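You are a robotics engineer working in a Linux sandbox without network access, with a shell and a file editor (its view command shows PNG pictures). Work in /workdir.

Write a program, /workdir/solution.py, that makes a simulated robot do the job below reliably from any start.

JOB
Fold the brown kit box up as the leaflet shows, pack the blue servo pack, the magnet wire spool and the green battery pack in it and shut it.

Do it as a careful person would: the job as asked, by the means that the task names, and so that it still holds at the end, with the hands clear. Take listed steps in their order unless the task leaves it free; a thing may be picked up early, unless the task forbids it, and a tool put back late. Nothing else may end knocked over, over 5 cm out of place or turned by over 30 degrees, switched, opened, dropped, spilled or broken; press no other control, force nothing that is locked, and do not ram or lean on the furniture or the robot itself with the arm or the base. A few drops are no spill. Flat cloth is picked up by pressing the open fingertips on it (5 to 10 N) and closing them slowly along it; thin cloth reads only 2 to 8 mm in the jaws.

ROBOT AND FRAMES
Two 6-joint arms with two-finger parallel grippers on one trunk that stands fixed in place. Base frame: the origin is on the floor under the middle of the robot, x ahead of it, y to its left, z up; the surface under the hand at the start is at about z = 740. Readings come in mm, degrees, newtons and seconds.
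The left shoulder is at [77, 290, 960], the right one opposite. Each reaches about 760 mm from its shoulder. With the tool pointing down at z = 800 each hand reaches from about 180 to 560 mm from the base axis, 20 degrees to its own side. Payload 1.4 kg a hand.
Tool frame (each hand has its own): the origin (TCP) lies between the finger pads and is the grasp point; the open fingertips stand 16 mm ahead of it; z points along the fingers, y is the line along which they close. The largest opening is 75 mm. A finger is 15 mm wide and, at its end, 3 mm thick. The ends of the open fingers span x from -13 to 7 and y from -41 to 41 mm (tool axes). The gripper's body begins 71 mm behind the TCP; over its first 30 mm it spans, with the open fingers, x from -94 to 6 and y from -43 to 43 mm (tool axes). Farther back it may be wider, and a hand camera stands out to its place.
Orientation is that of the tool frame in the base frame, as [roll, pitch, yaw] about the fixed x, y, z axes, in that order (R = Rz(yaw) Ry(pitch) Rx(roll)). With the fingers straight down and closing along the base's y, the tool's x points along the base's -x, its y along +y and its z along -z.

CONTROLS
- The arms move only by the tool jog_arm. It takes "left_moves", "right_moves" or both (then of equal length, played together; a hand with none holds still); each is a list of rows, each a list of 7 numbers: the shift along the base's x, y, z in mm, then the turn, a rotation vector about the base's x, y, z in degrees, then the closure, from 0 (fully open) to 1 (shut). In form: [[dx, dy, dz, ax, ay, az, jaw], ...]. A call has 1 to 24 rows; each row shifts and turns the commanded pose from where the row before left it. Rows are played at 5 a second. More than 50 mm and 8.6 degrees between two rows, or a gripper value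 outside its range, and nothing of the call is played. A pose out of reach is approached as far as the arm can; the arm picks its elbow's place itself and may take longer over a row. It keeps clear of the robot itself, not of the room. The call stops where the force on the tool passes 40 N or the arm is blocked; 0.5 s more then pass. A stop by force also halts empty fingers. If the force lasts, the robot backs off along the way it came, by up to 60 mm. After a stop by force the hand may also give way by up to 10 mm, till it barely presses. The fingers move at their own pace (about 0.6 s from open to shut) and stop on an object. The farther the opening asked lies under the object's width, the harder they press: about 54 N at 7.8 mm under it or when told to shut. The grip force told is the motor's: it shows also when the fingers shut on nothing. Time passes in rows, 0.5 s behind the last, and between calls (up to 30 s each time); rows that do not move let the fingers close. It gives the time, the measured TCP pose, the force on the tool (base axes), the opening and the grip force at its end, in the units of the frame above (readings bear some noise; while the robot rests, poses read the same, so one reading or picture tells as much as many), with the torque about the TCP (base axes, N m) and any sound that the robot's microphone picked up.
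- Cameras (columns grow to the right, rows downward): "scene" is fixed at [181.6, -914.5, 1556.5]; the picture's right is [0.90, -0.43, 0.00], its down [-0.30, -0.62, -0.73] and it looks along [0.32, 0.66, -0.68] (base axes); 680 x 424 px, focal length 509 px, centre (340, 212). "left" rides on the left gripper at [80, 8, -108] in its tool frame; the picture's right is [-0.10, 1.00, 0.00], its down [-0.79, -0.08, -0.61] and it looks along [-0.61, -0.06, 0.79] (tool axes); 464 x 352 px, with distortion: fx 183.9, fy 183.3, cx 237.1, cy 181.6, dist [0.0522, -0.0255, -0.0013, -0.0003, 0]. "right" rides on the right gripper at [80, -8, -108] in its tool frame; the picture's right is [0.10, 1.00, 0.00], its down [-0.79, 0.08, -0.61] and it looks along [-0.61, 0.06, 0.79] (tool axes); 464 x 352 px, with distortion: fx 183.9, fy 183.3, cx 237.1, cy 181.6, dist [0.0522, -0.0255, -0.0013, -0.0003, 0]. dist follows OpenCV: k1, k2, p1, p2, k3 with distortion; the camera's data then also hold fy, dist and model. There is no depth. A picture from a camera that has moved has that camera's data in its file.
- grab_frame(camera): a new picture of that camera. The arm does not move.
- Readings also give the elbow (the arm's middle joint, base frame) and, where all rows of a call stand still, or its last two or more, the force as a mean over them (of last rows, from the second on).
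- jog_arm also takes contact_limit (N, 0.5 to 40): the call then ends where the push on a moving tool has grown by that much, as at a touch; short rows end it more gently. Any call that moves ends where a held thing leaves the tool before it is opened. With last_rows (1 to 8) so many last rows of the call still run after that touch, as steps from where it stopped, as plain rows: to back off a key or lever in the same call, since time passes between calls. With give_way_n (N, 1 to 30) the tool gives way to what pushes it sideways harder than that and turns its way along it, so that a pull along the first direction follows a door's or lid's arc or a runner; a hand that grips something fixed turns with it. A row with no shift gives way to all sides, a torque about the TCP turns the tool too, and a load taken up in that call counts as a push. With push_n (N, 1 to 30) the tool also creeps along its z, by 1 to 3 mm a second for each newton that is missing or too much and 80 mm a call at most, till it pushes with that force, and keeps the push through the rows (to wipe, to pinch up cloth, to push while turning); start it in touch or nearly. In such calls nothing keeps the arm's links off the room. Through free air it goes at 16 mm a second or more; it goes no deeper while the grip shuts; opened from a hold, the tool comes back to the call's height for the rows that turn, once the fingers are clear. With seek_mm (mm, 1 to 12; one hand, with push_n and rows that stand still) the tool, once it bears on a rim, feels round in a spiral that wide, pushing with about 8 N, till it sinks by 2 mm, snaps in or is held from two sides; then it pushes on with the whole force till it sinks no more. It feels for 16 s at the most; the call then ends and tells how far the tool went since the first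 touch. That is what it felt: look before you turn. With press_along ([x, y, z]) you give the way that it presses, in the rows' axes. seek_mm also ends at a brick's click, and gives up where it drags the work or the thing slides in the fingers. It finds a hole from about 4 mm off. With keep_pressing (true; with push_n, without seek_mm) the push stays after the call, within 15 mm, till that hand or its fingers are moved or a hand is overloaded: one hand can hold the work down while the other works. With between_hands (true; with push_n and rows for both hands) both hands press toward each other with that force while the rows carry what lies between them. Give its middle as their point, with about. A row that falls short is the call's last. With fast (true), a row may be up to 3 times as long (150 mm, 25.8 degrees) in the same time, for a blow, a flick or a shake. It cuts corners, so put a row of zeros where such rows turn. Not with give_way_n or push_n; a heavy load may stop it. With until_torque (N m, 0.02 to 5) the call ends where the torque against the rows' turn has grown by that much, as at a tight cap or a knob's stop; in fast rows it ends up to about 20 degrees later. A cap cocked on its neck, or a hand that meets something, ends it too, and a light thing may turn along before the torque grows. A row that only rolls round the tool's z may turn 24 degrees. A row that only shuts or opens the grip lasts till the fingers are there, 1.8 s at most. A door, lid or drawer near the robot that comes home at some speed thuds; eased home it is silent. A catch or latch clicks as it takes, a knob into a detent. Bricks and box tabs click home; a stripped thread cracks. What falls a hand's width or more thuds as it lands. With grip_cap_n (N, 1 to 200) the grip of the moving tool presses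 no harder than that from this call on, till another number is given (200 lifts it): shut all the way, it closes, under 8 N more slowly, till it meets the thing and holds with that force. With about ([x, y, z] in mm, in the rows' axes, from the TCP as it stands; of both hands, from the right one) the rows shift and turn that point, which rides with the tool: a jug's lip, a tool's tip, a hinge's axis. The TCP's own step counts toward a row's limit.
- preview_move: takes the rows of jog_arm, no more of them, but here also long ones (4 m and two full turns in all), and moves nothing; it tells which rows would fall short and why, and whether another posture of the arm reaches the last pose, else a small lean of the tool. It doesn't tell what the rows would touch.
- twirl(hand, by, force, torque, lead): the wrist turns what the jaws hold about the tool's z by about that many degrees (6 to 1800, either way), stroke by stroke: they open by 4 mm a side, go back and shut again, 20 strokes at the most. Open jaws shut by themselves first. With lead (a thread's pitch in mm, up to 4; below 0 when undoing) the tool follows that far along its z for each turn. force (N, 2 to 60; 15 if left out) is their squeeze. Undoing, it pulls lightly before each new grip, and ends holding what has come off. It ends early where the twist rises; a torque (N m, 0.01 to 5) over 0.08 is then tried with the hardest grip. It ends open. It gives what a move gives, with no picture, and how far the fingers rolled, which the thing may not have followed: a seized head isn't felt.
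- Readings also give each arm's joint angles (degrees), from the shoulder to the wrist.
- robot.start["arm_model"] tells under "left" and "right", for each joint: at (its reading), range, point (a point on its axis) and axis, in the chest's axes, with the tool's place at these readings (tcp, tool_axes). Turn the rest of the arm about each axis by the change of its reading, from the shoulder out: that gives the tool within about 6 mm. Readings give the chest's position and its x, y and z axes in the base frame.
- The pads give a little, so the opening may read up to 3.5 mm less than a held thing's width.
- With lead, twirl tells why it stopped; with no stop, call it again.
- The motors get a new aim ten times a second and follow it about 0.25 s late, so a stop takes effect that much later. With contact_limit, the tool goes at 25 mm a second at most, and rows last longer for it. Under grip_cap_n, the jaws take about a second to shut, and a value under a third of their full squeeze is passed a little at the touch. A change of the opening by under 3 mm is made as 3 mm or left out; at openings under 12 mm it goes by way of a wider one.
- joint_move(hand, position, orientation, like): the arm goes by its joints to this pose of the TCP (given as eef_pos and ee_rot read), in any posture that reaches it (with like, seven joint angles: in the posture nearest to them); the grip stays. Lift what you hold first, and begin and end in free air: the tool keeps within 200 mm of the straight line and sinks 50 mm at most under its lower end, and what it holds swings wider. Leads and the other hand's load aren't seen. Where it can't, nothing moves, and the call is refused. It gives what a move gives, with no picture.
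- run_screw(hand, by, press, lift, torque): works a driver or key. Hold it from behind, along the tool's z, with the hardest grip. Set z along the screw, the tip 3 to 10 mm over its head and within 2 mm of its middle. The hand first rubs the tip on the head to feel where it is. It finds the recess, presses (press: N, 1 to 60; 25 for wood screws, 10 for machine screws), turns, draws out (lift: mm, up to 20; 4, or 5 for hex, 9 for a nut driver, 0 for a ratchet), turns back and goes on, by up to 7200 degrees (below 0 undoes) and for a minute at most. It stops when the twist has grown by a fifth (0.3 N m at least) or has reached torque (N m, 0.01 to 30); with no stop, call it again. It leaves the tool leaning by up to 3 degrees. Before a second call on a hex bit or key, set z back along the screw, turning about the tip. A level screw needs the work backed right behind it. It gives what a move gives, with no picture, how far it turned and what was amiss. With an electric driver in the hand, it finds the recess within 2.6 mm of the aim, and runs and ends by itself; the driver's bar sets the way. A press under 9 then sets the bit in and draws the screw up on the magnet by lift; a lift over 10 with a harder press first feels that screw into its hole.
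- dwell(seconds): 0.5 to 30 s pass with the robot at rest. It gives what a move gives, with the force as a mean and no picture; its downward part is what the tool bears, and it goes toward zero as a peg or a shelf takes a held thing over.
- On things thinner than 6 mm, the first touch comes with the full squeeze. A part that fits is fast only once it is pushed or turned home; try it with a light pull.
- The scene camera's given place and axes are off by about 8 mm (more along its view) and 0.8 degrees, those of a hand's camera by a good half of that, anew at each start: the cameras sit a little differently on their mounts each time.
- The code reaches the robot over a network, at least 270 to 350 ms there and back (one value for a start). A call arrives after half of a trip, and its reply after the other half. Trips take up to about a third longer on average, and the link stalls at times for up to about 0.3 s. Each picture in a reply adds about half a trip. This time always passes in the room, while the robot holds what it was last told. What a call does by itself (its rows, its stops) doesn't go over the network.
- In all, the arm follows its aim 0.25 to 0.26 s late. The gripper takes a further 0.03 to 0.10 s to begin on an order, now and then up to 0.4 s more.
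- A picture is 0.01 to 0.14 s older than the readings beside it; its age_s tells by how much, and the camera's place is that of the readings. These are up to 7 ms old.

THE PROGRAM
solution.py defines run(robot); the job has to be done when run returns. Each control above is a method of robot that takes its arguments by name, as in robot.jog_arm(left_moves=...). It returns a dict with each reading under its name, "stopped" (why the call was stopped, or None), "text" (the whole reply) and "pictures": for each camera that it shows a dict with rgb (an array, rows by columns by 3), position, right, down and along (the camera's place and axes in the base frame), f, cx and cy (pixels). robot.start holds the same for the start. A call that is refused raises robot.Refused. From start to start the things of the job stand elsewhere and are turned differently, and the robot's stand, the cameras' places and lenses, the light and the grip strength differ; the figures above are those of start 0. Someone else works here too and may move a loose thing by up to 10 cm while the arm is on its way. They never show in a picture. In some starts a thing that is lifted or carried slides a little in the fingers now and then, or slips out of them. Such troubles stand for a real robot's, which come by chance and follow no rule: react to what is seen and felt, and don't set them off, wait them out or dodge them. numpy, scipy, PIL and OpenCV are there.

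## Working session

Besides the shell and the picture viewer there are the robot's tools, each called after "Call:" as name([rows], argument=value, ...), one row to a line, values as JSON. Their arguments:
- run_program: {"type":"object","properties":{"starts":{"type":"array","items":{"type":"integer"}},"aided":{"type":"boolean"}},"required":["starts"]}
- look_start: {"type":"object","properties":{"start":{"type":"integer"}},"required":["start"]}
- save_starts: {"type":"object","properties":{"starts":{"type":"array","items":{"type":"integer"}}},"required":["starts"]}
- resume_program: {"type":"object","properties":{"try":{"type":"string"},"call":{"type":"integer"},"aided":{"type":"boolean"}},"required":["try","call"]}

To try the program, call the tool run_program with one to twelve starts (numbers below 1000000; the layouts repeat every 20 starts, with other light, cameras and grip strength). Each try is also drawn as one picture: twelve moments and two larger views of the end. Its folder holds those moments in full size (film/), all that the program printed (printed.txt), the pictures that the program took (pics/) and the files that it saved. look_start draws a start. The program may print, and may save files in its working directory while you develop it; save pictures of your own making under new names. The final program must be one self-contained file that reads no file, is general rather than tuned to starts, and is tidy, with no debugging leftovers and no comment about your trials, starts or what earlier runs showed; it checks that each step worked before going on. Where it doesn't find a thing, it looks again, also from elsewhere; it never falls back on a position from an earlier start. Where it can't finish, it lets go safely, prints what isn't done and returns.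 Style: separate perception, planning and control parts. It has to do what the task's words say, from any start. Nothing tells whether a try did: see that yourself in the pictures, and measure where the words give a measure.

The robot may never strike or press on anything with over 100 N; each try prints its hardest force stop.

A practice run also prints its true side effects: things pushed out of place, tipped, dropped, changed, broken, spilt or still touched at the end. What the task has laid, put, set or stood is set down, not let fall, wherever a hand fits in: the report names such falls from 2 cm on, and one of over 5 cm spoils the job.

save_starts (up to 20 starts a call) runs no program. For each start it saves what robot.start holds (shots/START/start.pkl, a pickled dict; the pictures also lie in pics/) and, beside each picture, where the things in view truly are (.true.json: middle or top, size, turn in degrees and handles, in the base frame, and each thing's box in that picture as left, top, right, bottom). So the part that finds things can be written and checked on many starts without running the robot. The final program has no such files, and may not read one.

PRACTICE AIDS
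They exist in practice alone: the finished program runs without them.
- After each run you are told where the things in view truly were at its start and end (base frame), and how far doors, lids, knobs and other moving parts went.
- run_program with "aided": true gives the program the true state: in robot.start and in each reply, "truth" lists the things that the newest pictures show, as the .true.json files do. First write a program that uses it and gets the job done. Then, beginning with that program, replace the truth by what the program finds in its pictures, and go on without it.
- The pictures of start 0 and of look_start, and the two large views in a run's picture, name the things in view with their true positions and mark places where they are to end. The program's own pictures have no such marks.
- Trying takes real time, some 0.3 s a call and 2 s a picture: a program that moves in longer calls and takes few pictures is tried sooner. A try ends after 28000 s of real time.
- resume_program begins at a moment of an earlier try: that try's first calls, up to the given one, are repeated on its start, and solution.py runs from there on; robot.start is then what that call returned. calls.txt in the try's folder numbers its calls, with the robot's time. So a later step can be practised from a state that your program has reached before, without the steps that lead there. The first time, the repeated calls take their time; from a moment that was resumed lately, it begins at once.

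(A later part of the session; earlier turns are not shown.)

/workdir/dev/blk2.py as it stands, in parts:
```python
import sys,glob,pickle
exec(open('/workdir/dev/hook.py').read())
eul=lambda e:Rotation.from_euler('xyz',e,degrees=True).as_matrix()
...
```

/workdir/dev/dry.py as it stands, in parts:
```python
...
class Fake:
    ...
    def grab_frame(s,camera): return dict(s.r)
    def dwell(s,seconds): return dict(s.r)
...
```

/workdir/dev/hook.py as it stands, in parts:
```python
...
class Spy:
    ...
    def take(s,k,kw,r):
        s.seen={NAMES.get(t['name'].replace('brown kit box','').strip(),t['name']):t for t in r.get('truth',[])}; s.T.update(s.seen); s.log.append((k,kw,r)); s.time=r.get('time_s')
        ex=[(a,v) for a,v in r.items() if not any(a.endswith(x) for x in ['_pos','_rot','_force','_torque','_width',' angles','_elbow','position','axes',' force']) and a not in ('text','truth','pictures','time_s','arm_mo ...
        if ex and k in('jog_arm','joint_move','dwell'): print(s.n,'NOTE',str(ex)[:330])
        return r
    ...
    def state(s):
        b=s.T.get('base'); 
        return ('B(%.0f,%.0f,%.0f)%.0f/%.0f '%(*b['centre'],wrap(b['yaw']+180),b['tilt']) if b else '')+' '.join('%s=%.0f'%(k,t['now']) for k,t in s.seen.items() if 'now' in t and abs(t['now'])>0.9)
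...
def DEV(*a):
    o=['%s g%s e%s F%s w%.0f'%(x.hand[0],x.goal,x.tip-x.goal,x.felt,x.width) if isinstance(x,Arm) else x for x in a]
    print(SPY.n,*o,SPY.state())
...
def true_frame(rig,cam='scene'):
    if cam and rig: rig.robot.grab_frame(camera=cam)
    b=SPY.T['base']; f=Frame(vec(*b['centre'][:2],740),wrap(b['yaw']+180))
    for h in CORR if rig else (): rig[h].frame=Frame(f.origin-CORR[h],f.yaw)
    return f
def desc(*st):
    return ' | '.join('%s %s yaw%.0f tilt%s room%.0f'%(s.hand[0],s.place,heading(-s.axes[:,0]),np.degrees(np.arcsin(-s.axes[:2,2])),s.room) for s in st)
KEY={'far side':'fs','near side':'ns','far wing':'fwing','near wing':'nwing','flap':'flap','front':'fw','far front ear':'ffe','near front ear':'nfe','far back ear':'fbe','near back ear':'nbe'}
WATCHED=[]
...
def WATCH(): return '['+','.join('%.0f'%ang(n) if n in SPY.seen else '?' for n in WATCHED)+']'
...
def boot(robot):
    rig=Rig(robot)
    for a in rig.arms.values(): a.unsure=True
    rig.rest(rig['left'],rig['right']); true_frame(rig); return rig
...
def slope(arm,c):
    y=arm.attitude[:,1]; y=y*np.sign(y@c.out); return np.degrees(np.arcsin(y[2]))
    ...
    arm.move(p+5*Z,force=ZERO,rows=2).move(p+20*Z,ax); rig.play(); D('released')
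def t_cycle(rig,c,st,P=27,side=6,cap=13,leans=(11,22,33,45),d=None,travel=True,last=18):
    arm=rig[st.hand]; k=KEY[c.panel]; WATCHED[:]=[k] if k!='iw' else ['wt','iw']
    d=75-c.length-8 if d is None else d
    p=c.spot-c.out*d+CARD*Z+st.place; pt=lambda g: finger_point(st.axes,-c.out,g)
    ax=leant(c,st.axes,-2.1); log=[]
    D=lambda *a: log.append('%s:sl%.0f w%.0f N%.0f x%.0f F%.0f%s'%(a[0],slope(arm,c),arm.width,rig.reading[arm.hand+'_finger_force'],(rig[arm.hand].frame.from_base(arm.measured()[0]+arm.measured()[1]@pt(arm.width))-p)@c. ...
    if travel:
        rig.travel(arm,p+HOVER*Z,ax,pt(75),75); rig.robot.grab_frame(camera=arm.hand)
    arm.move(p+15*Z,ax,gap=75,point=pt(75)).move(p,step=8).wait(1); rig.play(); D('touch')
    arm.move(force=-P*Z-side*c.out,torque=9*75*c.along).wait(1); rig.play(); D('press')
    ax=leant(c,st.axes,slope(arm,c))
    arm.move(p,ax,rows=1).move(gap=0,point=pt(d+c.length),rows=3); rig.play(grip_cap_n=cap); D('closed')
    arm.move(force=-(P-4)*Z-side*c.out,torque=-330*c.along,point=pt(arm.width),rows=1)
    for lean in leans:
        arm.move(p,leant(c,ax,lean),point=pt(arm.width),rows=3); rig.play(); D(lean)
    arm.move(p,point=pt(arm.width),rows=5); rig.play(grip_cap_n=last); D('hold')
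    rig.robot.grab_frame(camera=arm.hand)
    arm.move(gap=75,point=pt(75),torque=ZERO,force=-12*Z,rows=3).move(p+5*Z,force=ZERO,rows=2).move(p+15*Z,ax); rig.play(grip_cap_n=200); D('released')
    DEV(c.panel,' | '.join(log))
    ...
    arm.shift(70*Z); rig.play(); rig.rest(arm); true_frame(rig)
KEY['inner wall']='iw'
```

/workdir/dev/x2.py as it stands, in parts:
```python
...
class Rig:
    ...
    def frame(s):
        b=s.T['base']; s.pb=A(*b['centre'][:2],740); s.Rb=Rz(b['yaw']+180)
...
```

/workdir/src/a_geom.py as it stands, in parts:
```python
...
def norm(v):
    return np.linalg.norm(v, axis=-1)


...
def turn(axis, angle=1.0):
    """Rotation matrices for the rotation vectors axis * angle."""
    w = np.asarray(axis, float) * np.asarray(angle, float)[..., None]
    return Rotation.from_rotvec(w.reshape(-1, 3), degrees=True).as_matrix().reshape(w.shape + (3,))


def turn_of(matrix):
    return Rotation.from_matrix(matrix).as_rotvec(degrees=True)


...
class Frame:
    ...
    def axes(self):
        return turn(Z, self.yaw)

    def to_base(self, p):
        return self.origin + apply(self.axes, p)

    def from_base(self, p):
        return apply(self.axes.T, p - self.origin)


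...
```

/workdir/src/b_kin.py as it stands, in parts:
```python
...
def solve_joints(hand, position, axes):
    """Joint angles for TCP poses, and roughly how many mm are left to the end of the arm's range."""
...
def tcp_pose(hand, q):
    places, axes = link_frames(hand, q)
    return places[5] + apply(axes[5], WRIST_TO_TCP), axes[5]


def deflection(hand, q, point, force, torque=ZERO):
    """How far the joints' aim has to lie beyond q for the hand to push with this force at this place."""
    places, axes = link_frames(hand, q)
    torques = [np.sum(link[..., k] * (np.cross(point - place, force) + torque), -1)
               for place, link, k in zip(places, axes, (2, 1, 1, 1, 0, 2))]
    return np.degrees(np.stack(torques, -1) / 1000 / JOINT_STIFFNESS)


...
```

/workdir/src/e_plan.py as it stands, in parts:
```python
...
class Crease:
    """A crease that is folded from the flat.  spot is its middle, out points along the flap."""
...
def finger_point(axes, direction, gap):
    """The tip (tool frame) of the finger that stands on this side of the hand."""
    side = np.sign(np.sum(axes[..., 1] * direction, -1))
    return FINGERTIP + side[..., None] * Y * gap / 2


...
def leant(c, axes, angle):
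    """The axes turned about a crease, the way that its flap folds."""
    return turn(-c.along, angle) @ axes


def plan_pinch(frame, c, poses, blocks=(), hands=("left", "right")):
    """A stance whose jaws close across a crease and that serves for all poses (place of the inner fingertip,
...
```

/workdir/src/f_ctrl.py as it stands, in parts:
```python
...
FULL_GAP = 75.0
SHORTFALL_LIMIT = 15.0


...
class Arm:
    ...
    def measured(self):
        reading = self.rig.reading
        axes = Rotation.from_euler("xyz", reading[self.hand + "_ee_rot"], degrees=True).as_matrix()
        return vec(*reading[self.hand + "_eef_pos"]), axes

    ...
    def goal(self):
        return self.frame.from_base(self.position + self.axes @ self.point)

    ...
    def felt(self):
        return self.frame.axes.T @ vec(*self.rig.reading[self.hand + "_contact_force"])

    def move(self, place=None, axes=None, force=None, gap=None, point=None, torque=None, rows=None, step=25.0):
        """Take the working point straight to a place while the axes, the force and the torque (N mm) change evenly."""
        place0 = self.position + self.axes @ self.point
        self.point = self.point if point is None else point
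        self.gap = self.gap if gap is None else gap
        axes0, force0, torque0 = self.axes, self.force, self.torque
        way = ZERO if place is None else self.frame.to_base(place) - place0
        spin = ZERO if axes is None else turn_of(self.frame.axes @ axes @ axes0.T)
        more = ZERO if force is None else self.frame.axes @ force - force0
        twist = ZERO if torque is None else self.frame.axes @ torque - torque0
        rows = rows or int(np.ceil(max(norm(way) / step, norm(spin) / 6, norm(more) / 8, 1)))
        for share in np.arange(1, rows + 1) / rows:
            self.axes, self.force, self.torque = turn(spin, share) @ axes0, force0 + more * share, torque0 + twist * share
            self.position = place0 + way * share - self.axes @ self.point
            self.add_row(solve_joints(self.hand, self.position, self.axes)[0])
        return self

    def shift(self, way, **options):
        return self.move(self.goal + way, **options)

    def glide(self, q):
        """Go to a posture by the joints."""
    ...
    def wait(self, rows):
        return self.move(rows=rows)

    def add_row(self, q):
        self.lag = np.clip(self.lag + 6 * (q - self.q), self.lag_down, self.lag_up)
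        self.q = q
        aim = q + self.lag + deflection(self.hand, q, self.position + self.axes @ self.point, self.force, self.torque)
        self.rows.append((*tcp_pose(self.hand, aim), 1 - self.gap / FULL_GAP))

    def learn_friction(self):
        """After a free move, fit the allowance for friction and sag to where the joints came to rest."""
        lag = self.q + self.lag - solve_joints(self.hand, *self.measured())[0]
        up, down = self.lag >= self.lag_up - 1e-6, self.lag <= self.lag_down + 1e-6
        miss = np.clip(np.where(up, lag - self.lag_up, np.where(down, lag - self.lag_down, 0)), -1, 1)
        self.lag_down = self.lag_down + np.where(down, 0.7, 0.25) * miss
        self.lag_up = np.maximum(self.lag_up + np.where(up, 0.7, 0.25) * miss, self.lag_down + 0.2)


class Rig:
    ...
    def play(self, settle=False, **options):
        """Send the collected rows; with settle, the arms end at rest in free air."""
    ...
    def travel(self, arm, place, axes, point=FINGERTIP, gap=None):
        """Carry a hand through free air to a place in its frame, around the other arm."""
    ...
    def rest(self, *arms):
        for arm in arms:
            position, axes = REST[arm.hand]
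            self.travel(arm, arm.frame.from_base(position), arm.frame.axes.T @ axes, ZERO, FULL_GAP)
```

```bash
cd /workdir; python - <<'E'
s=open('src/f_ctrl.py').read()
old=s[s.index("        aim = q + self.lag + deflection"):s.index("    def learn_friction")]
new='''        push = deflection(self.hand, q, self.position + self.axes @ self.point, self.force, self.torque)
        lead = norm(tcp_pose(self.hand, q + self.lag + push)[0] - tcp_pose(self.hand, q)[0])
        self.rows.append((*tcp_pose(self.hand, q + self.lag + push * min(1, MOST_LEAD / (lead + 1))), 1 - self.gap / FULL_GAP))

'''
s=s.replace(old,new).replace("SHORTFALL_LIMIT = 15.0","SHORTFALL_LIMIT = 15.0\nMOST_LEAD = 110.0   # the robot takes an aim much farther from the tool than this for a blocked arm")
open('src/f_ctrl.py','w').write(s)
s=open('dev/hook.py').read()
old=s[s.index("def t_cycle"):s.index("KEY['inner wall']")]
new='''def t_cycle(rig,c,st,P=24,side=4,cap=13,leans=(11,22,33),d=None,travel=True,last=20,top=48,dwell=3):
    arm=rig[st.hand]; k=KEY[c.panel]; WATCHED[:]=[k] if k!='iw' else ['wt','iw']
    d=75-c.length-8 if d is None else d
    p=c.spot-c.out*d+CARD*Z+st.place; pt=lambda g: finger_point(st.axes,-c.out,g)
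    ax=leant(c,st.axes,-2.1); log=[]
    D=lambda *a: log.append('%s:sl%.0f w%.1f N%.0f x%.0f F%.0f%s'%(a[0],slope(arm,c),arm.width,rig.reading[arm.hand+'_finger_force'],(rig[arm.hand].frame.from_base(arm.measured()[0]+arm.measured()[1]@pt(arm.width))-p)@c.out,arm.felt[2],WATCH()))
    if travel:
        rig.travel(arm,p+HOVER*Z,ax,pt(75),75); rig.robot.grab_frame(camera=arm.hand)
    arm.move(p+15*Z,ax,gap=75,point=pt(75)).move(p,step=8).wait(1)
    arm.move(force=-P*Z-side*c.out,torque=8*75*c.along).wait(1); rig.play(); D('press')
    ax=leant(c,st.axes,slope(arm,c))
    arm.move(p,ax,rows=1).move(gap=0,point=pt(d+c.length),rows=3); rig.play(grip_cap_n=cap); D('closed')
    arm.move(force=-(P-4)*Z-side*c.out,torque=-330*c.along,point=pt(arm.width),rows=1)
    for lean in leans:
        arm.move(p,leant(c,ax,lean),point=pt(arm.width),rows=3); rig.play(); D(lean)
    done=1.5<arm.width<30
    if done:
        arm.move(p,leant(c,st.axes,top),force=-12*Z,point=pt(arm.width),rows=4); rig.play(grip_cap_n=last); D(top)
        rig.reading=rig.robot.dwell(seconds=dwell); D('hold'); rig.robot.grab_frame(camera=arm.hand)
    arm.move(gap=75,point=pt(75),torque=ZERO,force=-8*Z,rows=3).move(p+5*Z,force=ZERO,rows=2).move(p+15*Z,ax); rig.play(grip_cap_n=200); D('released')
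    DEV(c.panel,' | '.join(log)); return done
def t_crease(rig,c,blocks=(),n=5,**kw):
    f=true_frame(rig,None); p=c.spot-c.out*(66.5-c.length)+CARD*Z
    st=plan_pinch(f,c,[(p+HOVER*Z,0,75,ZERO),(p,0,75,-24*Z),(p,33,55,-20*Z-4*c.out),(p,47,3,-12*Z)],blocks); print(c.panel,desc(st))
    arm=rig[st.hand]
    for k in range(n):
        if t_cycle(rig,c,st,travel=k==0,**kw): break
    arm.shift(70*Z); rig.play(); rig.rest(arm); true_frame(rig)
INNER=Crease('inner wall',vec(0,130.3,0),Y,45.7,12,(70,105),0)
'''
open('dev/hook.py','w').write(s.replace(old,new))
E
cat > solution.py <<'E'
exec(open('/workdir/dev/hook.py').read())
@wrapped
def run(robot):
    rig=boot(robot)
    t_crease(rig,NEAR_SIDE,[(88,130,-130,130,48)],dwell=20)
    t_crease(rig,FAR_WING)
    t_crease(rig,NEAR_WING,dwell=10)
    t_crease(rig,FLAP)
    t_crease(rig,INNER)
E
python dev/dry.py; tail -1 /tmp/dry/out.txt; grep -n "" runs/034_start15/calls.txt | sed -n 94,101p
```

```text
31 lines

end 0.0
94:94 172.7 s jog_arm
95:95 174.1 s jog_arm
96:96 178.5 s jog_arm
97:97 178.9 s grab_frame
98:98 184.0 s jog_arm
99:99 184.4 s grab_frame
100:100 186.6 s jog_arm
101:101 188.4 s jog_arm
```

Call:
resume_program(try="034_start15", call=97, aided=true)

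```text
start 15: the program ran to its end; ended at 224 s after 16 calls; force stops 1, the hardest at 40 N; side effects: kit box is still touched; kit box right side is still touched; picture: runs/035_start15/film.png
truly, at the start (base frame, mm): brown kit box middle [370.0, 62.0, 741.0], turned -179.0 degrees; blue servo pack middle [599.0, 108.0, 752.0], turned 80.0 degrees; brown kit box inside top [370.0, 60.0, 743.0], turned -179.0 degrees; magnet wire spool middle [598.0, -19.0, 751.0], turned 16.0 degrees; green battery pack middle [564.0, -115.0, 751.0], turned -117.0 degrees; brown kit box right lid wing middle [276.0, -137.0, 741.0], turned to 0.0 degrees (shut 90.0, open 0.0); brown kit box right front ear middle [259.0, 160.0, 741.0], turned to -0.0 degrees (shut 90.0, open 0.0); brown kit box front wall middle [368.0, 161.0, 741.0], turned to -0.0 degrees (shut 90.0, open 0.0); brown kit box lid middle [374.0, -132.0, 741.0], turned to 0.0 degrees (shut 90.0, open 0.0); brown kit box wall top middle [367.0, 189.0, 741.0], turned to -0.0 degrees (shut 90.0, open 0.0); brown kit box right side middle [261.0, 59.0, 741.0], turned to -0.0 degrees (shut 90.0, open 0.0); brown kit box right back ear middle [264.0, -39.0, 741.0], turned to 0.0 degrees (shut 90.0, open 0.0); brown kit box inner wall middle [367.0, 216.0, 741.0], turned to 0.0 degrees (shut 90.0, open 0.0); brown kit box back wall middle [372.0, -38.0, 741.0], turned to -0.0 degrees (shut 90.0, open 0.0); brown kit box lid flap middle [376.0, -221.0, 741.0], turned to 0.0 degrees (shut 90.0, open 0.0); brown kit box left lid wing middle [472.0, -133.0, 741.0], turned to 0.0 degrees (shut 90.0, open 0.0)
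truly, at the end (base frame, mm): brown kit box middle [402.0, 50.0, 746.0], turned -178.0 degrees; blue servo pack middle [599.0, 108.0, 752.0], turned 80.0 degrees; brown kit box inside top [402.0, 49.0, 747.0], turned -178.0 degrees; magnet wire spool middle [598.0, -19.0, 751.0], turned 16.0 degrees; green battery pack middle [568.0, -114.0, 751.0], turned -113.0 degrees; brown kit box right side middle [335.0, 47.0, 766.0], turned to 131.2 degrees (shut 90.0, open 0.0); brown kit box right front ear middle [331.0, 148.0, 769.0], turned to -0.5 degrees (shut 90.0, open 0.0); brown kit box front wall middle [398.0, 150.0, 749.0], turned to 0.2 degrees (shut 90.0, open 0.0); brown kit box wall top middle [397.0, 177.0, 750.0], turned to -0.1 degrees (shut 90.0, open 0.0); brown kit box right back ear middle [338.0, -51.0, 763.0], turned to -2.1 degrees (shut 90.0, open 0.0); brown kit box inner wall middle [396.0, 205.0, 751.0], turned to -0.0 degrees (shut 90.0, open 0.0); brown kit box back wall middle [406.0, -49.0, 743.0], turned to 1.7 degrees (shut 90.0, open 0.0); brown kit box left side middle [491.0, 53.0, 768.0], turned to 80.0 degrees (shut 90.0, open 0.0); folded blue t-shirt middle [396.0, -351.0, 771.0], turned -89.0 degrees; folded blue t-shirt middle [399.0, -347.0, 750.0], turned -91.0 degrees; brown kit box left back ear middle [495.0, -45.0, 765.0], turned to -0.7 degrees (shut 90.0, open 0.0)
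truly, parts that move: brown kit box right lid wing turns from 90 (shut) to 0 (open) degrees: 0 at the start, 0 to 0.1 on the way, 0.1 at the end; brown kit box right front ear turns from 90 (shut) to 0 (open) degrees: -0 at the start, -7.9 to -0 on the way, -0.5 at the end; brown kit box front wall turns from 90 (shut) to 0 (open) degrees: -0 at the start, -0 to 0.4 on the way, 0.2 at the end; brown kit box lid turns from 90 (shut) to 0 (open) degrees: 0 at the start, 0 to 0 on the way, 0 at the end; brown kit box wall top turns from 90 (shut) to 0 (open) degrees: -0 at the start, -0.1 to -0 on the way, -0.1 at the end; brown kit box right side turns from 90 (shut) to 0 (open) degrees: -0 at the start, -0 to 138.4 on the way, 131.2 at the end; brown kit box right back ear turns from 90 (shut) to 0 (open) degrees: 0 at the start, -7.9 to 0.4 on the way, -2.1 at the end; brown kit box inner wall turns from 90 (shut) to 0 (open) degrees: 0 at the start, 0 to 0 on the way, -0 at the end
```

```bash
cd /workdir; ./o
```

```text
near side l [-0.  32.6 -0. ] yaw-90 tilt[-0.  16.6] room16
16 NOTE [('stopped in row 2 (left hand)', 'the force on the tool passed its limit at 40 N (the readings are from after the stop); the commanded pose is now the measured one')]
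ABORT Stopped('stopped in row 2 (left hand): the force on the tool passed its limit at 40 N (the readings are from after the stop); the commanded pose is now the measured one')
end 223.8
```

```bash
cd /workdir; cat > dev/rw.py <<'E'
"""rw.py run a b: readings per call"""
import sys,glob,pickle
exec(open('/workdir/dev/hook.py').read())
d=sorted(glob.glob('/workdir/runs/*'))[-1] if sys.argv[1]=='0' else glob.glob('/workdir/runs/'+sys.argv[1].zfill(3)+'*')[0]
L=pickle.load(open(d+'/log.pkl','rb')); h=sys.argv[4]; S=Spy.__new__(Spy); S.T={}; S.log=[]; S.n=0
for i,(k,kw,r) in enumerate(L):
    S.take('x',kw,r)
    if int(sys.argv[2])<=i<=int(sys.argv[3]) and h+'_eef_pos' in r:
        print(i,len(kw.get(h+'_moves',[])),'t%.1f'%r['time_s'],vec(*r[h+'_eef_pos']),vec(*r[h+'_ee_rot']),'F',vec(*r[h+'_contact_force']),'w',r[h+'_gripper_width'],'N',r[h+'_finger_force'],S.state())
E
python dev/rw.py 0 7 16 left
```

```text
8 11 t193.1 [279.   89.2 755.7] [178.3  15.1  90.5] F [-5.7 -0.4 30.6] w 74.4 N 0.1 B(390,58,741)1/0 ns=72 fs=80
9 4 t194.7 [289.2  88.  758.7] [178.2  14.6  90.3] F [-6.   0.4 25.3] w 56.9 N 0.1 B(390,58,741)1/0 ns=72 fs=80
10 4 t196.5 [307.1  87.8 761.2] [-171.8   15.6   94.1] F [-2.1  1.3 19.1] w 27.3 N 0.1 B(390,58,741)1/0 ns=85 fs=80
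11 3 t198.1 [317.1  89.4 760. ] [-158.5   14.5   97.5] F [-3.1  1.3 17.5] w 11.4 N 4.9 B(390,58,741)1/0 ns=117 fs=80
12 3 t199.6 [319.2  90.4 756.3] [-145.7   12.7  100.3] F [-4.9  0.5 17.3] w 2.5 N 18.1 B(393,58,741)1/0 ns=125 fs=80
13 4 t201.3 [324.1  88.9 753.3] [-129.3    9.1  103. ] F [-9.8  1.9  8.8] w 2.9 N 19.3 B(395,56,741)1/0 ns=138 nfe=-7 nbe=-7 fs=80
14 0 t222.2 [325.3  87.9 753.3] [-129.3    9.5  103.2] F [-10.7   4.7  14.6] w 2.6 N 18.1 B(397,56,741)2/0 ns=138 nfe=-8 nbe=-8 fs=80
16 15 t223.8 [326.7  80.  769.6] [-129.     9.   106.3] F [-3.3  0.3  0.4] w 32.6 N 0.0 B(410,50,743)3/2 ns=102 bw=2 fs=80
```

View /workdir/runs/035_start15/film.png

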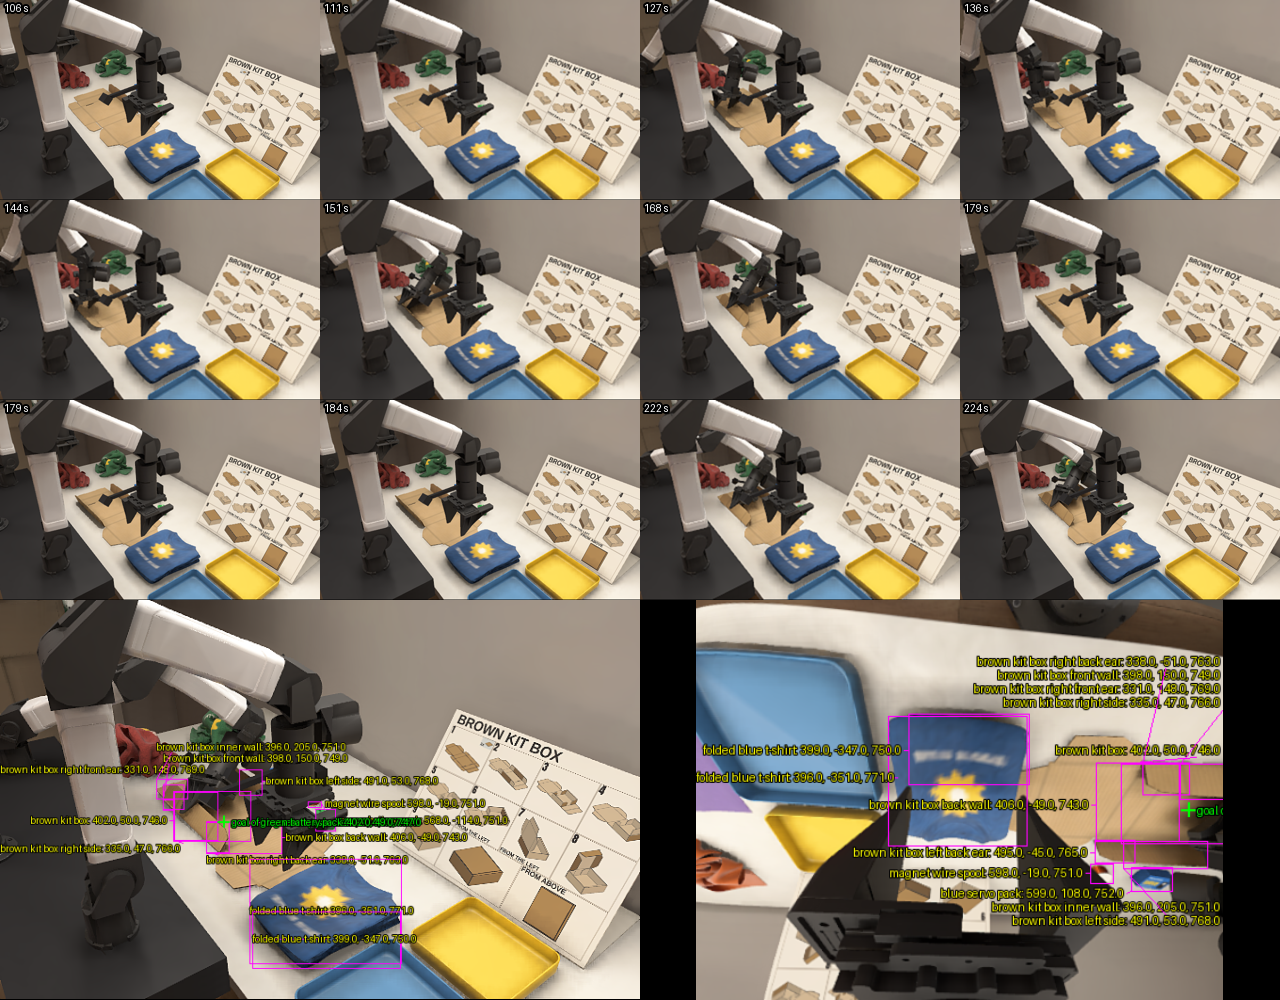

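```bash
cd /workdir; python - <<'E'
s=open('src/f_ctrl.py').read()
old=s[s.index("    def move(self, place=None"):s.index("    def shift(self")]
new='''    def move(self, place=None, axes=None, force=None, gap=None, point=None, torque=None, rows=None, step=25.0):
        """Take the working point straight to a place while all else (the torque is in N mm) changes evenly."""
        start = (self.position + self.axes @ self.point, self.force, self.torque, self.point, self.gap)
        end = (None if place is None else self.frame.to_base(place), None if force is None else self.frame.axes @ force,
               None if torque is None else self.frame.axes @ torque, point, gap)
        change = [0 * a if b is None else b - a for a, b in zip(start, end)]
        axes0, spin = self.axes, ZERO if axes is None else turn_of(self.frame.axes @ axes @ self.axes.T)
        rows = rows or int(np.ceil(max(norm(change[0]) / step, norm(spin) / 6, norm(change[1]) / 8, 1)))
        for share in np.arange(1, rows + 1) / rows:
            place, self.force, self.torque, self.point, self.gap = (a + share * b for a, b in zip(start, change))
            self.axes = turn(spin, share) @ axes0
            self.position = place - self.axes @ self.point
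            self.add_row(solve_joints(self.hand, self.position, self.axes)[0])
        return self

    def jaws(self, gap):
        """From the next row on, ask for this opening."""
        self.gap = float(np.clip(gap, 0, FULL_GAP))
        return self

'''
s=s.replace(old,new).replace("1 - self.gap / FULL_GAP))","np.clip(1 - self.gap / FULL_GAP, 0, 1)))")
open('src/f_ctrl.py','w').write(s)
s=open('dev/hook.py').read()
old=s[s.index("    arm.move(p,ax,rows=1).move(gap=0"):s.index("    DEV(c.panel,' | '.join(log)); return done")]
new='''    arm.move(p,ax,rows=1).jaws(0).move(point=pt(d+c.length),rows=3); rig.play(grip_cap_n=cap); D('closed')
    arm.move(force=-(P-4)*Z-side*c.out,torque=-330*c.along,point=pt(arm.width),rows=1)
    for lean in leans:
        arm.move(p,leant(c,ax,lean),point=pt(arm.width),rows=3); rig.play(); D(lean)
    done=1.5<arm.width<30
    if done:
        if arm.width<8: p=p+d*c.out*0.7
        arm.move(p,leant(c,st.axes,top),force=-12*Z,point=pt(arm.width),rows=4); rig.play(grip_cap_n=last); D(top)
        rig.reading=rig.robot.dwell(seconds=dwell); D('hold'); rig.robot.grab_frame(camera=arm.hand)
    g=min(arm.width+8,75)
    arm.jaws(g).move(point=pt(g),force=-10*Z,torque=ZERO,rows=1).move(p,leant(c,ax,10),force=-5*Z,rows=5)
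    g=g+10 if done else 75
    arm.move(p+(45 if done else 12)*Z,ax,gap=g,point=pt(g),force=ZERO,rows=3); rig.play(grip_cap_n=200); D('released')
'''
s=s.replace(old,new).replace("top=48","top=46")
open('dev/hook.py','w').write(s)
E
sed -i 's/dwell=20)/dwell=20,top=44)/' solution.py; python dev/dry.py; tail -1 /tmp/dry/out.txt
```

```text
31 lines

end 0.0
```

Call:
resume_program(try="034_start15", call=97, aided=true)

```text
start 15: the program ran to its end; ended at 443 s after 117 calls; force stops 0; side effects: none; picture: runs/036_start15/film.png
truly, at the start (base frame, mm): brown kit box middle [370.0, 62.0, 741.0], turned -179.0 degrees; blue servo pack middle [599.0, 108.0, 752.0], turned 80.0 degrees; brown kit box inside top [370.0, 60.0, 743.0], turned -179.0 degrees; magnet wire spool middle [598.0, -19.0, 751.0], turned 16.0 degrees; green battery pack middle [564.0, -115.0, 751.0], turned -117.0 degrees; brown kit box right lid wing middle [276.0, -137.0, 741.0], turned to 0.0 degrees (shut 90.0, open 0.0); brown kit box right front ear middle [259.0, 160.0, 741.0], turned to -0.0 degrees (shut 90.0, open 0.0); brown kit box front wall middle [368.0, 161.0, 741.0], turned to -0.0 degrees (shut 90.0, open 0.0); brown kit box lid middle [374.0, -132.0, 741.0], turned to 0.0 degrees (shut 90.0, open 0.0); brown kit box wall top middle [367.0, 189.0, 741.0], turned to -0.0 degrees (shut 90.0, open 0.0); brown kit box right side middle [261.0, 59.0, 741.0], turned to -0.0 degrees (shut 90.0, open 0.0); brown kit box right back ear middle [264.0, -39.0, 741.0], turned to 0.0 degrees (shut 90.0, open 0.0); brown kit box inner wall middle [367.0, 216.0, 741.0], turned to 0.0 degrees (shut 90.0, open 0.0); brown kit box back wall middle [372.0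, -38.0, 741.0], turned to -0.0 degrees (shut 90.0, open 0.0); brown kit box lid flap middle [376.0, -221.0, 741.0], turned to 0.0 degrees (shut 90.0, open 0.0); brown kit box left lid wing middle [472.0, -133.0, 741.0], turned to 0.0 degrees (shut 90.0, open 0.0)
truly, at the end (base frame, mm): brown kit box middle [386.0, 60.0, 742.0], turned -179.0 degrees; blue servo pack middle [599.0, 108.0, 752.0], turned 80.0 degrees; brown kit box inside top [386.0, 58.0, 743.0], turned -179.0 degrees; magnet wire spool middle [598.0, -19.0, 751.0], turned 16.0 degrees; green battery pack middle [564.0, -115.0, 751.0], turned -117.0 degrees; red t-shirt middle [345.0, 402.0, 775.0], its own corners (two of the hem, then the upper outer ends) [[300.0, 396.0, 743.0], [340.0, 389.0, 741.0], [391.0, 329.0, 741.0], [325.0, 503.0, 741.0]], the middle of its top edge [399.0, 416.0, 747.0], 20% lying open; folded blue t-shirt middle [395.0, -358.0, 771.0], turned -90.0 degrees; folded blue t-shirt middle [399.0, -354.0, 750.0], turned -92.0 degrees; brown kit box inner wall middle [382.0, 212.0, 752.0], turned to 22.0 degrees (shut 90.0, open 0.0); brown kit box lid flap middle [393.0, -221.0, 751.0], turned to 27.5 degrees (shut 90.0, open 0.0); brown kit box right front ear middle [294.0, 158.0, 766.0], turned to -0.1 degrees (shut 90.0, open 0.0); brown kit box wall top middle [383.0, 187.0, 742.0], turned to 3.5 degrees (shut 90.0, open 0.0); brown kit box right lid wing middle [293.0, -139.0, 746.0], turned to 12.5 degrees (shut 90.0, open 0.0); brown kit box front wall middle [384.0, 159.0, 742.0], turned to -0.2 degrees (shut 90.0, open 0.0); blue tray middle [329.0, -570.0, 757.0], turned -90.0 degrees; brown kit box lid middle [391.0, -134.0, 741.0], turned to -0.0 degrees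 (shut 90.0, open 0.0)
truly, parts that move: brown kit box right lid wing turns from 90 (shut) to 0 (open) degrees: 0 at the start, 0 to 33.3 on the way, 12.5 at the end; brown kit box right front ear turns from 90 (shut) to 0 (open) degrees: -0 at the start, -0.1 to -0 on the way, -0.1 at the end; brown kit box front wall turns from 90 (shut) to 0 (open) degrees: -0 at the start, -0.3 to 0.2 on the way, -0.2 at the end; brown kit box lid turns from 90 (shut) to 0 (open) degrees: 0 at the start, 0 to 0.1 on the way, -0 at the end; brown kit box wall top turns from 90 (shut) to 0 (open) degrees: -0 at the start, -0 to 16.6 on the way, 3.5 at the end; brown kit box right side turns from 90 (shut) to 0 (open) degrees: -0 at the start, -0 to 132.2 on the way, 77.5 at the end; brown kit box right back ear turns from 90 (shut) to 0 (open) degrees: 0 at the start, 0 to 0.2 on the way, 0.1 at the end; brown kit box inner wall turns from 90 (shut) to 0 (open) degrees: 0 at the start, -0.3 to 50.8 on the way, 22 at the end
```

```bash
cd /workdir; ./o
```

```text
near side l [-0.  32.6 -0. ] yaw-90 tilt[-0.  16.6] room16
16 near side press:sl-2 w74.4 N0 x5 F30[72] | closed:sl-3 w37.3 N0 x4 F24[72] | 11:sl9 w16.5 N11 x3 F20[104] | 22:sl22 w3.0 N6 x10 F16[113] | 33:sl34 w2.5 N16 x10 F18[124] | 44:sl44 w2.7 N23 x-0 F12[132] | hold:sl44 w2.6 N22 x-1 F11[132] | released:sl-1 w20.9 N0 x-1 F-1[78] B(388,60,741)2/0 ns=78 fs=80
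far wing r [0.  1.3 0. ] yaw90 tilt[-0.  0.] room18
30 far wing press:sl-3 w74.4 N0 x-7 F26[0] | closed:sl-4 w68.0 N13 x-4 F22[1] | 11:sl8 w67.0 N7 x-2 F18[20] | 22:sl19 w55.6 N5 x4 F15[34] | 33:sl29 w28.9 N0 x3 F11[14] | 46:sl44 w0.0 N0 x1 F7[14] | hold:sl44 w0.0 N0 x1 F7[14] | released:sl-1 w18.1 N0 x9 F1[14] B(388,59,742)2/0 fwing=14 fs=80
near wing r [ 0.  -2.1  0. ] yaw-90 tilt[ -0.  -11.7] room16
44 near wing press:sl-1 w74.9 N0 x3 F27[1] | closed:sl-0 w64.1 N13 x3 F25[1] | 11:sl11 w63.1 N8 x3 F22[19] | 22:sl23 w53.2 N7 x10 F20[33] | 33:sl35 w28.1 N0 x18 F18[12] | 46:sl51 w0.0 N40 x25 F14[12] | hold:sl51 w0.0 N40 x25 F14[12] | released:sl-1 w17.8 N0 x-2 F-1[12] B(388,59,742)2/0 nwing=12 fwing=14 ns=78
flap r [2.5 0.  0. ] yaw-0 tilt[ 0. -0.] room18
55 flap press:sl-2 w74.8 N0 x-8 F25[0] | closed:sl-2 w69.8 N10 x-5 F23[1] | 11:sl8 w68.6 N13 x-3 F18[18] | 22:sl23 w42.2 N6 x21 F15[31] | 33:sl35 w37.4 N11 x23 F17[40] | released:sl-2 w75.0 N0 x3 F-2[15] B(387,70,742)1/0 flap=15 fwing=14 nwing=12
61 flap press:sl-2 w74.8 N0 x-2 F25[15] | closed:sl-2 w65.8 N6 x-0 F23[15] | 11:sl9 w52.3 N8 x4 F18[32] | 22:sl21 w43.7 N7 x9 F19[46] | 33:sl34 w36.1 N12 x16 F17[54] | released:sl-1 w75.0 N0 x4 F-1[24] B(386,73,742)1/0 flap=24 fwing=14 nwing=12
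67 flap press:sl-2 w74.9 N0 x-1 F25[24] | closed:sl-2 w66.0 N6 x1 F23[24] | 11:sl8 w48.8 N8 x5 F18[32] | 22:sl21 w43.7 N6 x6 F19[48] | 33:sl33 w35.8 N12 x14 F18[56] | released:sl-1 w74.8 N0 x4 F-2[26] B(385,74,742)1/0 flap=26 fwing=14 nwing=12
73 flap press:sl-2 w74.4 N0 x-0 F26[26] | closed:sl-2 w65.0 N7 x1 F16[26] | 11:sl8 w46.1 N8 x4 F19[33] | 22:sl22 w36.0 N14 x12 F18[46] | 33:sl33 w35.5 N10 x11 F18[58] | released:sl-1 w75.0 N0 x4 F-2[27] B(385,76,742)1/0 flap=27 fwing=14 nwing=12
79 flap press:sl-2 w74.8 N0 x-1 F24[27] | closed:sl-2 w63.6 N2 x3 F16[27] | 11:sl9 w46.1 N8 x5 F17[31] | 22:sl21 w39.1 N6 x10 F18[45] | 33:sl33 w36.1 N9 x11 F17[56] | released:sl-1 w75.0 N0 x4 F-2[28] B(384,76,742)1/0 flap=28 fwing=14 nwing=12
inner wall l [-0.7  0.   0. ] yaw-0 tilt[-0.9 -0. ] room18
90 inner wall press:sl-2 w74.9 N0 x-2 F25[0,-0] | closed:sl-2 w73.6 N8 x-2 F22[0,-0] | 11:sl9 w72.5 N12 x-1 F19[8,8] | 22:sl21 w62.9 N4 x4 F16[17,14] | 33:sl31 w34.2 N0 x7 F17[2,-0] | released:sl-1 w74.9 N0 x5 F-1[3,-0] B(383,73,742)1/0 wt=3 fs=77 ns=78 flap=28
96 inner wall press:sl-2 w74.8 N0 x-0 F23[3,-0] | closed:sl-2 w67.3 N15 x2 F23[3,-0] | 11:sl9 w66.6 N10 x1 F20[10,7] | 22:sl23 w50.1 N6 x16 F17[16,13] | 33:sl35 w48.1 N14 x15 F17[15,27] | released:sl-1 w75.0 N0 x4 F-1[3,8] B(384,65,742)1/0 iw=8 wt=3 fs=74 ns=78 flap=28
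102 inner wall press:sl-2 w74.8 N0 x-1 F25[3,8] | closed:sl-2 w65.4 N6 x1 F23[3,8] | 11:sl9 w59.4 N11 x3 F18[9,16] | 22:sl22 w50.2 N7 x9 F18[14,24] | 33:sl33 w47.1 N9 x9 F18[12,38] | released:sl-1 w74.8 N0 x4 F-1[3,13] B(385,63,742)1/0 iw=13 wt=3 fs=74 ns=78 flap=28
108 inner wall press:sl-2 w74.6 N0 x-1 F24[3,13] | closed:sl-2 w65.3 N5 x2 F23[3,13] | 11:sl9 w54.3 N8 x4 F19[8,23] | 22:sl21 w49.4 N6 x6 F18[12,32] | 33:sl33 w45.2 N11 x9 F19[11,44] | released:sl-1 w75.0 N0 x4 F-1[4,18] B(386,61,742)1/0 iw=18 wt=4 fs=74 ns=78 flap=28
114 inner wall press:sl-2 w74.8 N0 x-1 F25[4,18] | closed:sl-2 w65.4 N4 x1 F22[4,18] | 11:sl8 w51.1 N8 x4 F18[6,28] | 22:sl21 w44.9 N9 x7 F18[7,41] | 33:sl33 w43.6 N10 x6 F18[10,51] | released:sl-1 w74.9 N0 x4 F-1[4,22] B(386,60,742)1/0 iw=22 wt=4 fs=74 ns=78 flap=28
end None
```

```bash
cd /workdir; cat >> dev/hook.py <<'E'
def no_slip(L,d,start):
    a=np.arange(start,140.); x,z=d+L*cos(a),L*sin(a); h=z[0]; g=np.sqrt(np.maximum(x*x+z*z-h*h,1))
    return np.degrees(np.arctan2(z,x)-np.arctan2(h,g)),g
class Cyc:
    def __init__(s,rig,c,st):
        s.rig,s.c,s.st,s.arm=rig,c,st,rig[st.hand]; k=KEY[c.panel]; WATCHED[:]=[k] if k!='iw' else ['wt','iw']; s.log=[]; s.first=True
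    def pt(s,g): return finger_point(s.st.axes,-s.c.out,g)
    def tip(s): P,R=s.arm.measured(); return s.arm.frame.from_base(P+R@s.pt(s.arm.width))
    def D(s,a): s.log.append('%s:sl%.0f w%.1f N%.0f x%.0f F%.0f%s'%(a,slope(s.arm,s.c),s.arm.width,s.rig.reading[s.arm.hand+'_finger_force'],(s.tip()-s.p0)@s.c.out,s.arm.felt[2],WATCH()))
    def plant(s,d,gap=75,P=24,side=6):
        rig,c,arm=s.rig,s.c,s.arm
        if not s.first: true_frame(rig,None)
        s.p=s.p0=p=c.spot-c.out*d+CARD*Z+s.st.place; ax=leant(c,s.st.axes,-2.1)
        if s.first: rig.travel(arm,p+HOVER*Z,ax,s.pt(gap),gap); rig.robot.grab_frame(camera=arm.hand); s.first=False
        arm.move(p+max(arm.goal[2]-3,12)*Z,ax,gap=gap,point=s.pt(gap)).move(p+12*Z).move(p,step=8).wait(1)
        arm.move(force=-P*Z-side*c.out,torque=8*gap*c.along).wait(1); rig.play(); s.D('press')
        s.ax=leant(c,s.st.axes,slope(arm,c))
    def lift(s,d,start,top,cap=12,P=24,side=6,extra=2,steps=3):
        rig,c,arm=s.rig,s.c,s.arm; leans,gaps=no_slip(c.length,d,start)
        s.plant(d,min(75,gaps[0]+12),P,side); p=s.p
        arm.move(p,s.ax,rows=1).jaws(gaps[0]-7).move(point=s.pt(gaps[0]),rows=4); rig.play(grip_cap_n=cap); s.D('closed'); w0=arm.width
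        arm.jaws(w0-extra).move(force=-(P-2)*Z-side*c.out,torque=-330*c.along,point=s.pt(w0),rows=1)
        for lean in np.linspace(0,top,steps+1)[1:]:
            g=w0+np.interp(lean,leans,gaps)-gaps[0]-extra-0.06*lean
            arm.move(p,leant(c,s.ax,lean),gap=g,point=s.pt(g+extra),rows=int(np.ceil(top/steps/4))); rig.play(); s.D('%.0f'%lean)
    def release(s,up=12,more=20):
        rig,c,arm=s.rig,s.c,s.arm; g=min(arm.width+7,75); s.p=s.p+c.out*((s.tip()-s.p)@c.out)*0.7
        arm.jaws(g).move(s.p,point=s.pt(g),force=-8*Z,torque=ZERO,rows=2); g=min(g+more,75)
        arm.move(s.p+4*Z,leant(c,s.ax,10),force=ZERO,gap=g,point=s.pt(g),rows=5).move(s.p+up*Z,s.ax,rows=2); rig.play(grip_cap_n=200); s.D('released')
        DEV(c.panel,' | '.join(s.log)); s.log=[]
    def finish(s,top=46,cap=25):
        rig,c,arm=s.rig,s.c,s.arm
        arm.jaws(0).move(point=s.pt(20),rows=8); rig.play(grip_cap_n=cap); s.D('shut')
        s.p=s.p+c.out*((s.tip()-s.p)@c.out)
        arm.move(s.p,leant(c,s.st.axes,top),force=-12*Z,point=s.pt(arm.width),rows=8).wait(10); rig.play(); s.D(top)
    def flatten(s,D=48,lean=27,cap=14,least=18):
        rig,c,arm=s.rig,s.c,s.arm
        s.plant(D,75,20,3)
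        arm.move(s.p,leant(c,s.ax,lean),torque=-200*c.along,rows=5); rig.play(grip_cap_n=cap); s.D('leant')
        for g in (50,35,least):
            arm.move(gap=g,point=s.pt(g),rows=5); rig.play(); s.D(g)
        arm.wait(10); rig.play(); s.D('hold')
        arm.move(gap=65,point=s.pt(65),force=-10*Z,rows=8); rig.play()
def t_crease(rig,c,blocks=(),flat=False,top=46,**kw):
    f=true_frame(rig,None); p=c.spot-c.out*(66.5-c.length)+CARD*Z
    st=plan_pinch(f,c,[(p+HOVER*Z,0,75,ZERO),(p,0,75,-24*Z),(p,38,55,-22*Z-6*c.out),(p,47,3,-12*Z)],blocks); print(c.panel,desc(st))
    C=Cyc(rig,c,st); now=lambda: max(sum(map(ang,WATCHED)),0); far=lambda: 67-c.length*cos(now())
    if now()<15: C.lift(10,now(),42,**kw); C.release()
    for k in range(2):
        if now()<30: C.lift(far(),now(),40,**kw); C.release(30)
    C.lift(min(far(),25),now(),14,steps=1,**kw); C.finish(top); C.release(55,10)
    if flat: C.flatten(); C.release(55,0)
    C.arm.shift(30*Z); rig.play(); rig.rest(C.arm); true_frame(rig)
E
cat > solution.py <<'E'
exec(open('/workdir/dev/hook.py').read())
@wrapped
def run(robot):
    rig=boot(robot)
    t_crease(rig,FAR_WING,flat=True)
    t_crease(rig,NEAR_WING)
    t_crease(rig,FLAP,flat=True)
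E
python dev/dry.py; tail -1 /tmp/dry/out.txt; sed -n 113,119p runs/036_start15/calls.txt
```

```text
18 lines

end 0.0
113 226.8 s jog_arm
114 228.3 s jog_arm
115 232.8 s jog_arm
116 233.2 s grab_frame
117 238.2 s jog_arm
118 238.5 s grab_frame
119 241.8 s jog_arm
```

Call:
resume_program(try="036_start15", call=116, aided=true)

```text
start 15: the program ran to its end; ended at 462 s after 102 calls; force stops 0; side effects: none; picture: runs/037_start15/film.png
truly, at the start (base frame, mm): brown kit box middle [370.0, 62.0, 741.0], turned -179.0 degrees; blue servo pack middle [599.0, 108.0, 752.0], turned 80.0 degrees; brown kit box inside top [370.0, 60.0, 743.0], turned -179.0 degrees; magnet wire spool middle [598.0, -19.0, 751.0], turned 16.0 degrees; green battery pack middle [564.0, -115.0, 751.0], turned -117.0 degrees; brown kit box right lid wing middle [276.0, -137.0, 741.0], turned to 0.0 degrees (shut 90.0, open 0.0); brown kit box right front ear middle [259.0, 160.0, 741.0], turned to -0.0 degrees (shut 90.0, open 0.0); brown kit box front wall middle [368.0, 161.0, 741.0], turned to -0.0 degrees (shut 90.0, open 0.0); brown kit box lid middle [374.0, -132.0, 741.0], turned to 0.0 degrees (shut 90.0, open 0.0); brown kit box wall top middle [367.0, 189.0, 741.0], turned to -0.0 degrees (shut 90.0, open 0.0); brown kit box right side middle [261.0, 59.0, 741.0], turned to -0.0 degrees (shut 90.0, open 0.0); brown kit box right back ear middle [264.0, -39.0, 741.0], turned to 0.0 degrees (shut 90.0, open 0.0); brown kit box inner wall middle [367.0, 216.0, 741.0], turned to 0.0 degrees (shut 90.0, open 0.0); brown kit box back wall middle [372.0, -38.0, 741.0], turned to -0.0 degrees (shut 90.0, open 0.0); brown kit box lid flap middle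 [376.0, -221.0, 741.0], turned to 0.0 degrees (shut 90.0, open 0.0); brown kit box left lid wing middle [472.0, -133.0, 741.0], turned to 0.0 degrees (shut 90.0, open 0.0)
truly, at the end (base frame, mm): brown kit box middle [365.0, 79.0, 742.0], turned 179.0 degrees; blue servo pack middle [599.0, 108.0, 752.0], turned 80.0 degrees; brown kit box inside top [365.0, 77.0, 743.0], turned 179.0 degrees; magnet wire spool middle [598.0, -19.0, 751.0], turned 16.0 degrees; green battery pack middle [530.0, -125.0, 751.0], turned -122.0 degrees; red t-shirt middle [345.0, 402.0, 775.0], its own corners (two of the hem, then the upper outer ends) [[300.0, 396.0, 743.0], [340.0, 389.0, 741.0], [391.0, 329.0, 741.0], [325.0, 503.0, 741.0]], the middle of its top edge [399.0, 416.0, 747.0], 20% lying open; folded blue t-shirt middle [398.0, -350.0, 771.0], turned -89.0 degrees; folded blue t-shirt middle [400.0, -338.0, 750.0], turned -91.0 degrees; brown kit box inner wall middle [368.0, 234.0, 742.0], turned to -0.0 degrees (shut 90.0, open 0.0); brown kit box right front ear middle [278.0, 181.0, 765.0], turned to -0.1 degrees (shut 90.0, open 0.0); brown kit box wall top middle [368.0, 206.0, 742.0], turned to -0.0 degrees (shut 90.0, open 0.0); brown kit box lid flap middle [361.0, -183.0, 762.0], turned to 91.1 degrees (shut 90.0, open 0.0); brown kit box front wall middle [367.0, 178.0, 742.0], turned to 0.0 degrees (shut 90.0, open 0.0); brown kit box left front ear middle [456.0, 178.0, 766.0], turned to -0.6 degrees (shut 90.0, open 0.0); brown kit box right lid wing middle [276.0, -116.0, 759.0], turned to 71.2 degrees (shut 90.0, open 0.0); blue tray middle [329.0, -570.0, 757.0], turned -90.0 degrees
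truly, parts that move: brown kit box right lid wing turns from 90 (shut) to 0 (open) degrees: 0 at the start, 0 to 128.2 on the way, 71.2 at the end; brown kit box right front ear turns from 90 (shut) to 0 (open) degrees: -0 at the start, -0.1 to -0 on the way, -0.1 at the end; brown kit box front wall turns from 90 (shut) to 0 (open) degrees: -0 at the start, -0 to 0.2 on the way, 0 at the end; brown kit box lid turns from 90 (shut) to 0 (open) degrees: 0 at the start, 0 to 3.6 on the way, 0 at the end; brown kit box wall top turns from 90 (shut) to 0 (open) degrees: -0 at the start, -0 to -0 on the way, -0 at the end; brown kit box right side turns from 90 (shut) to 0 (open) degrees: -0 at the start, -0 to 132.2 on the way, 77.5 at the end; brown kit box right back ear turns from 90 (shut) to 0 (open) degrees: 0 at the start, 0 to 0.2 on the way, 0.1 at the end; brown kit box inner wall turns from 90 (shut) to 0 (open) degrees: 0 at the start, 0 to 0 on the way, -0 at the end
```

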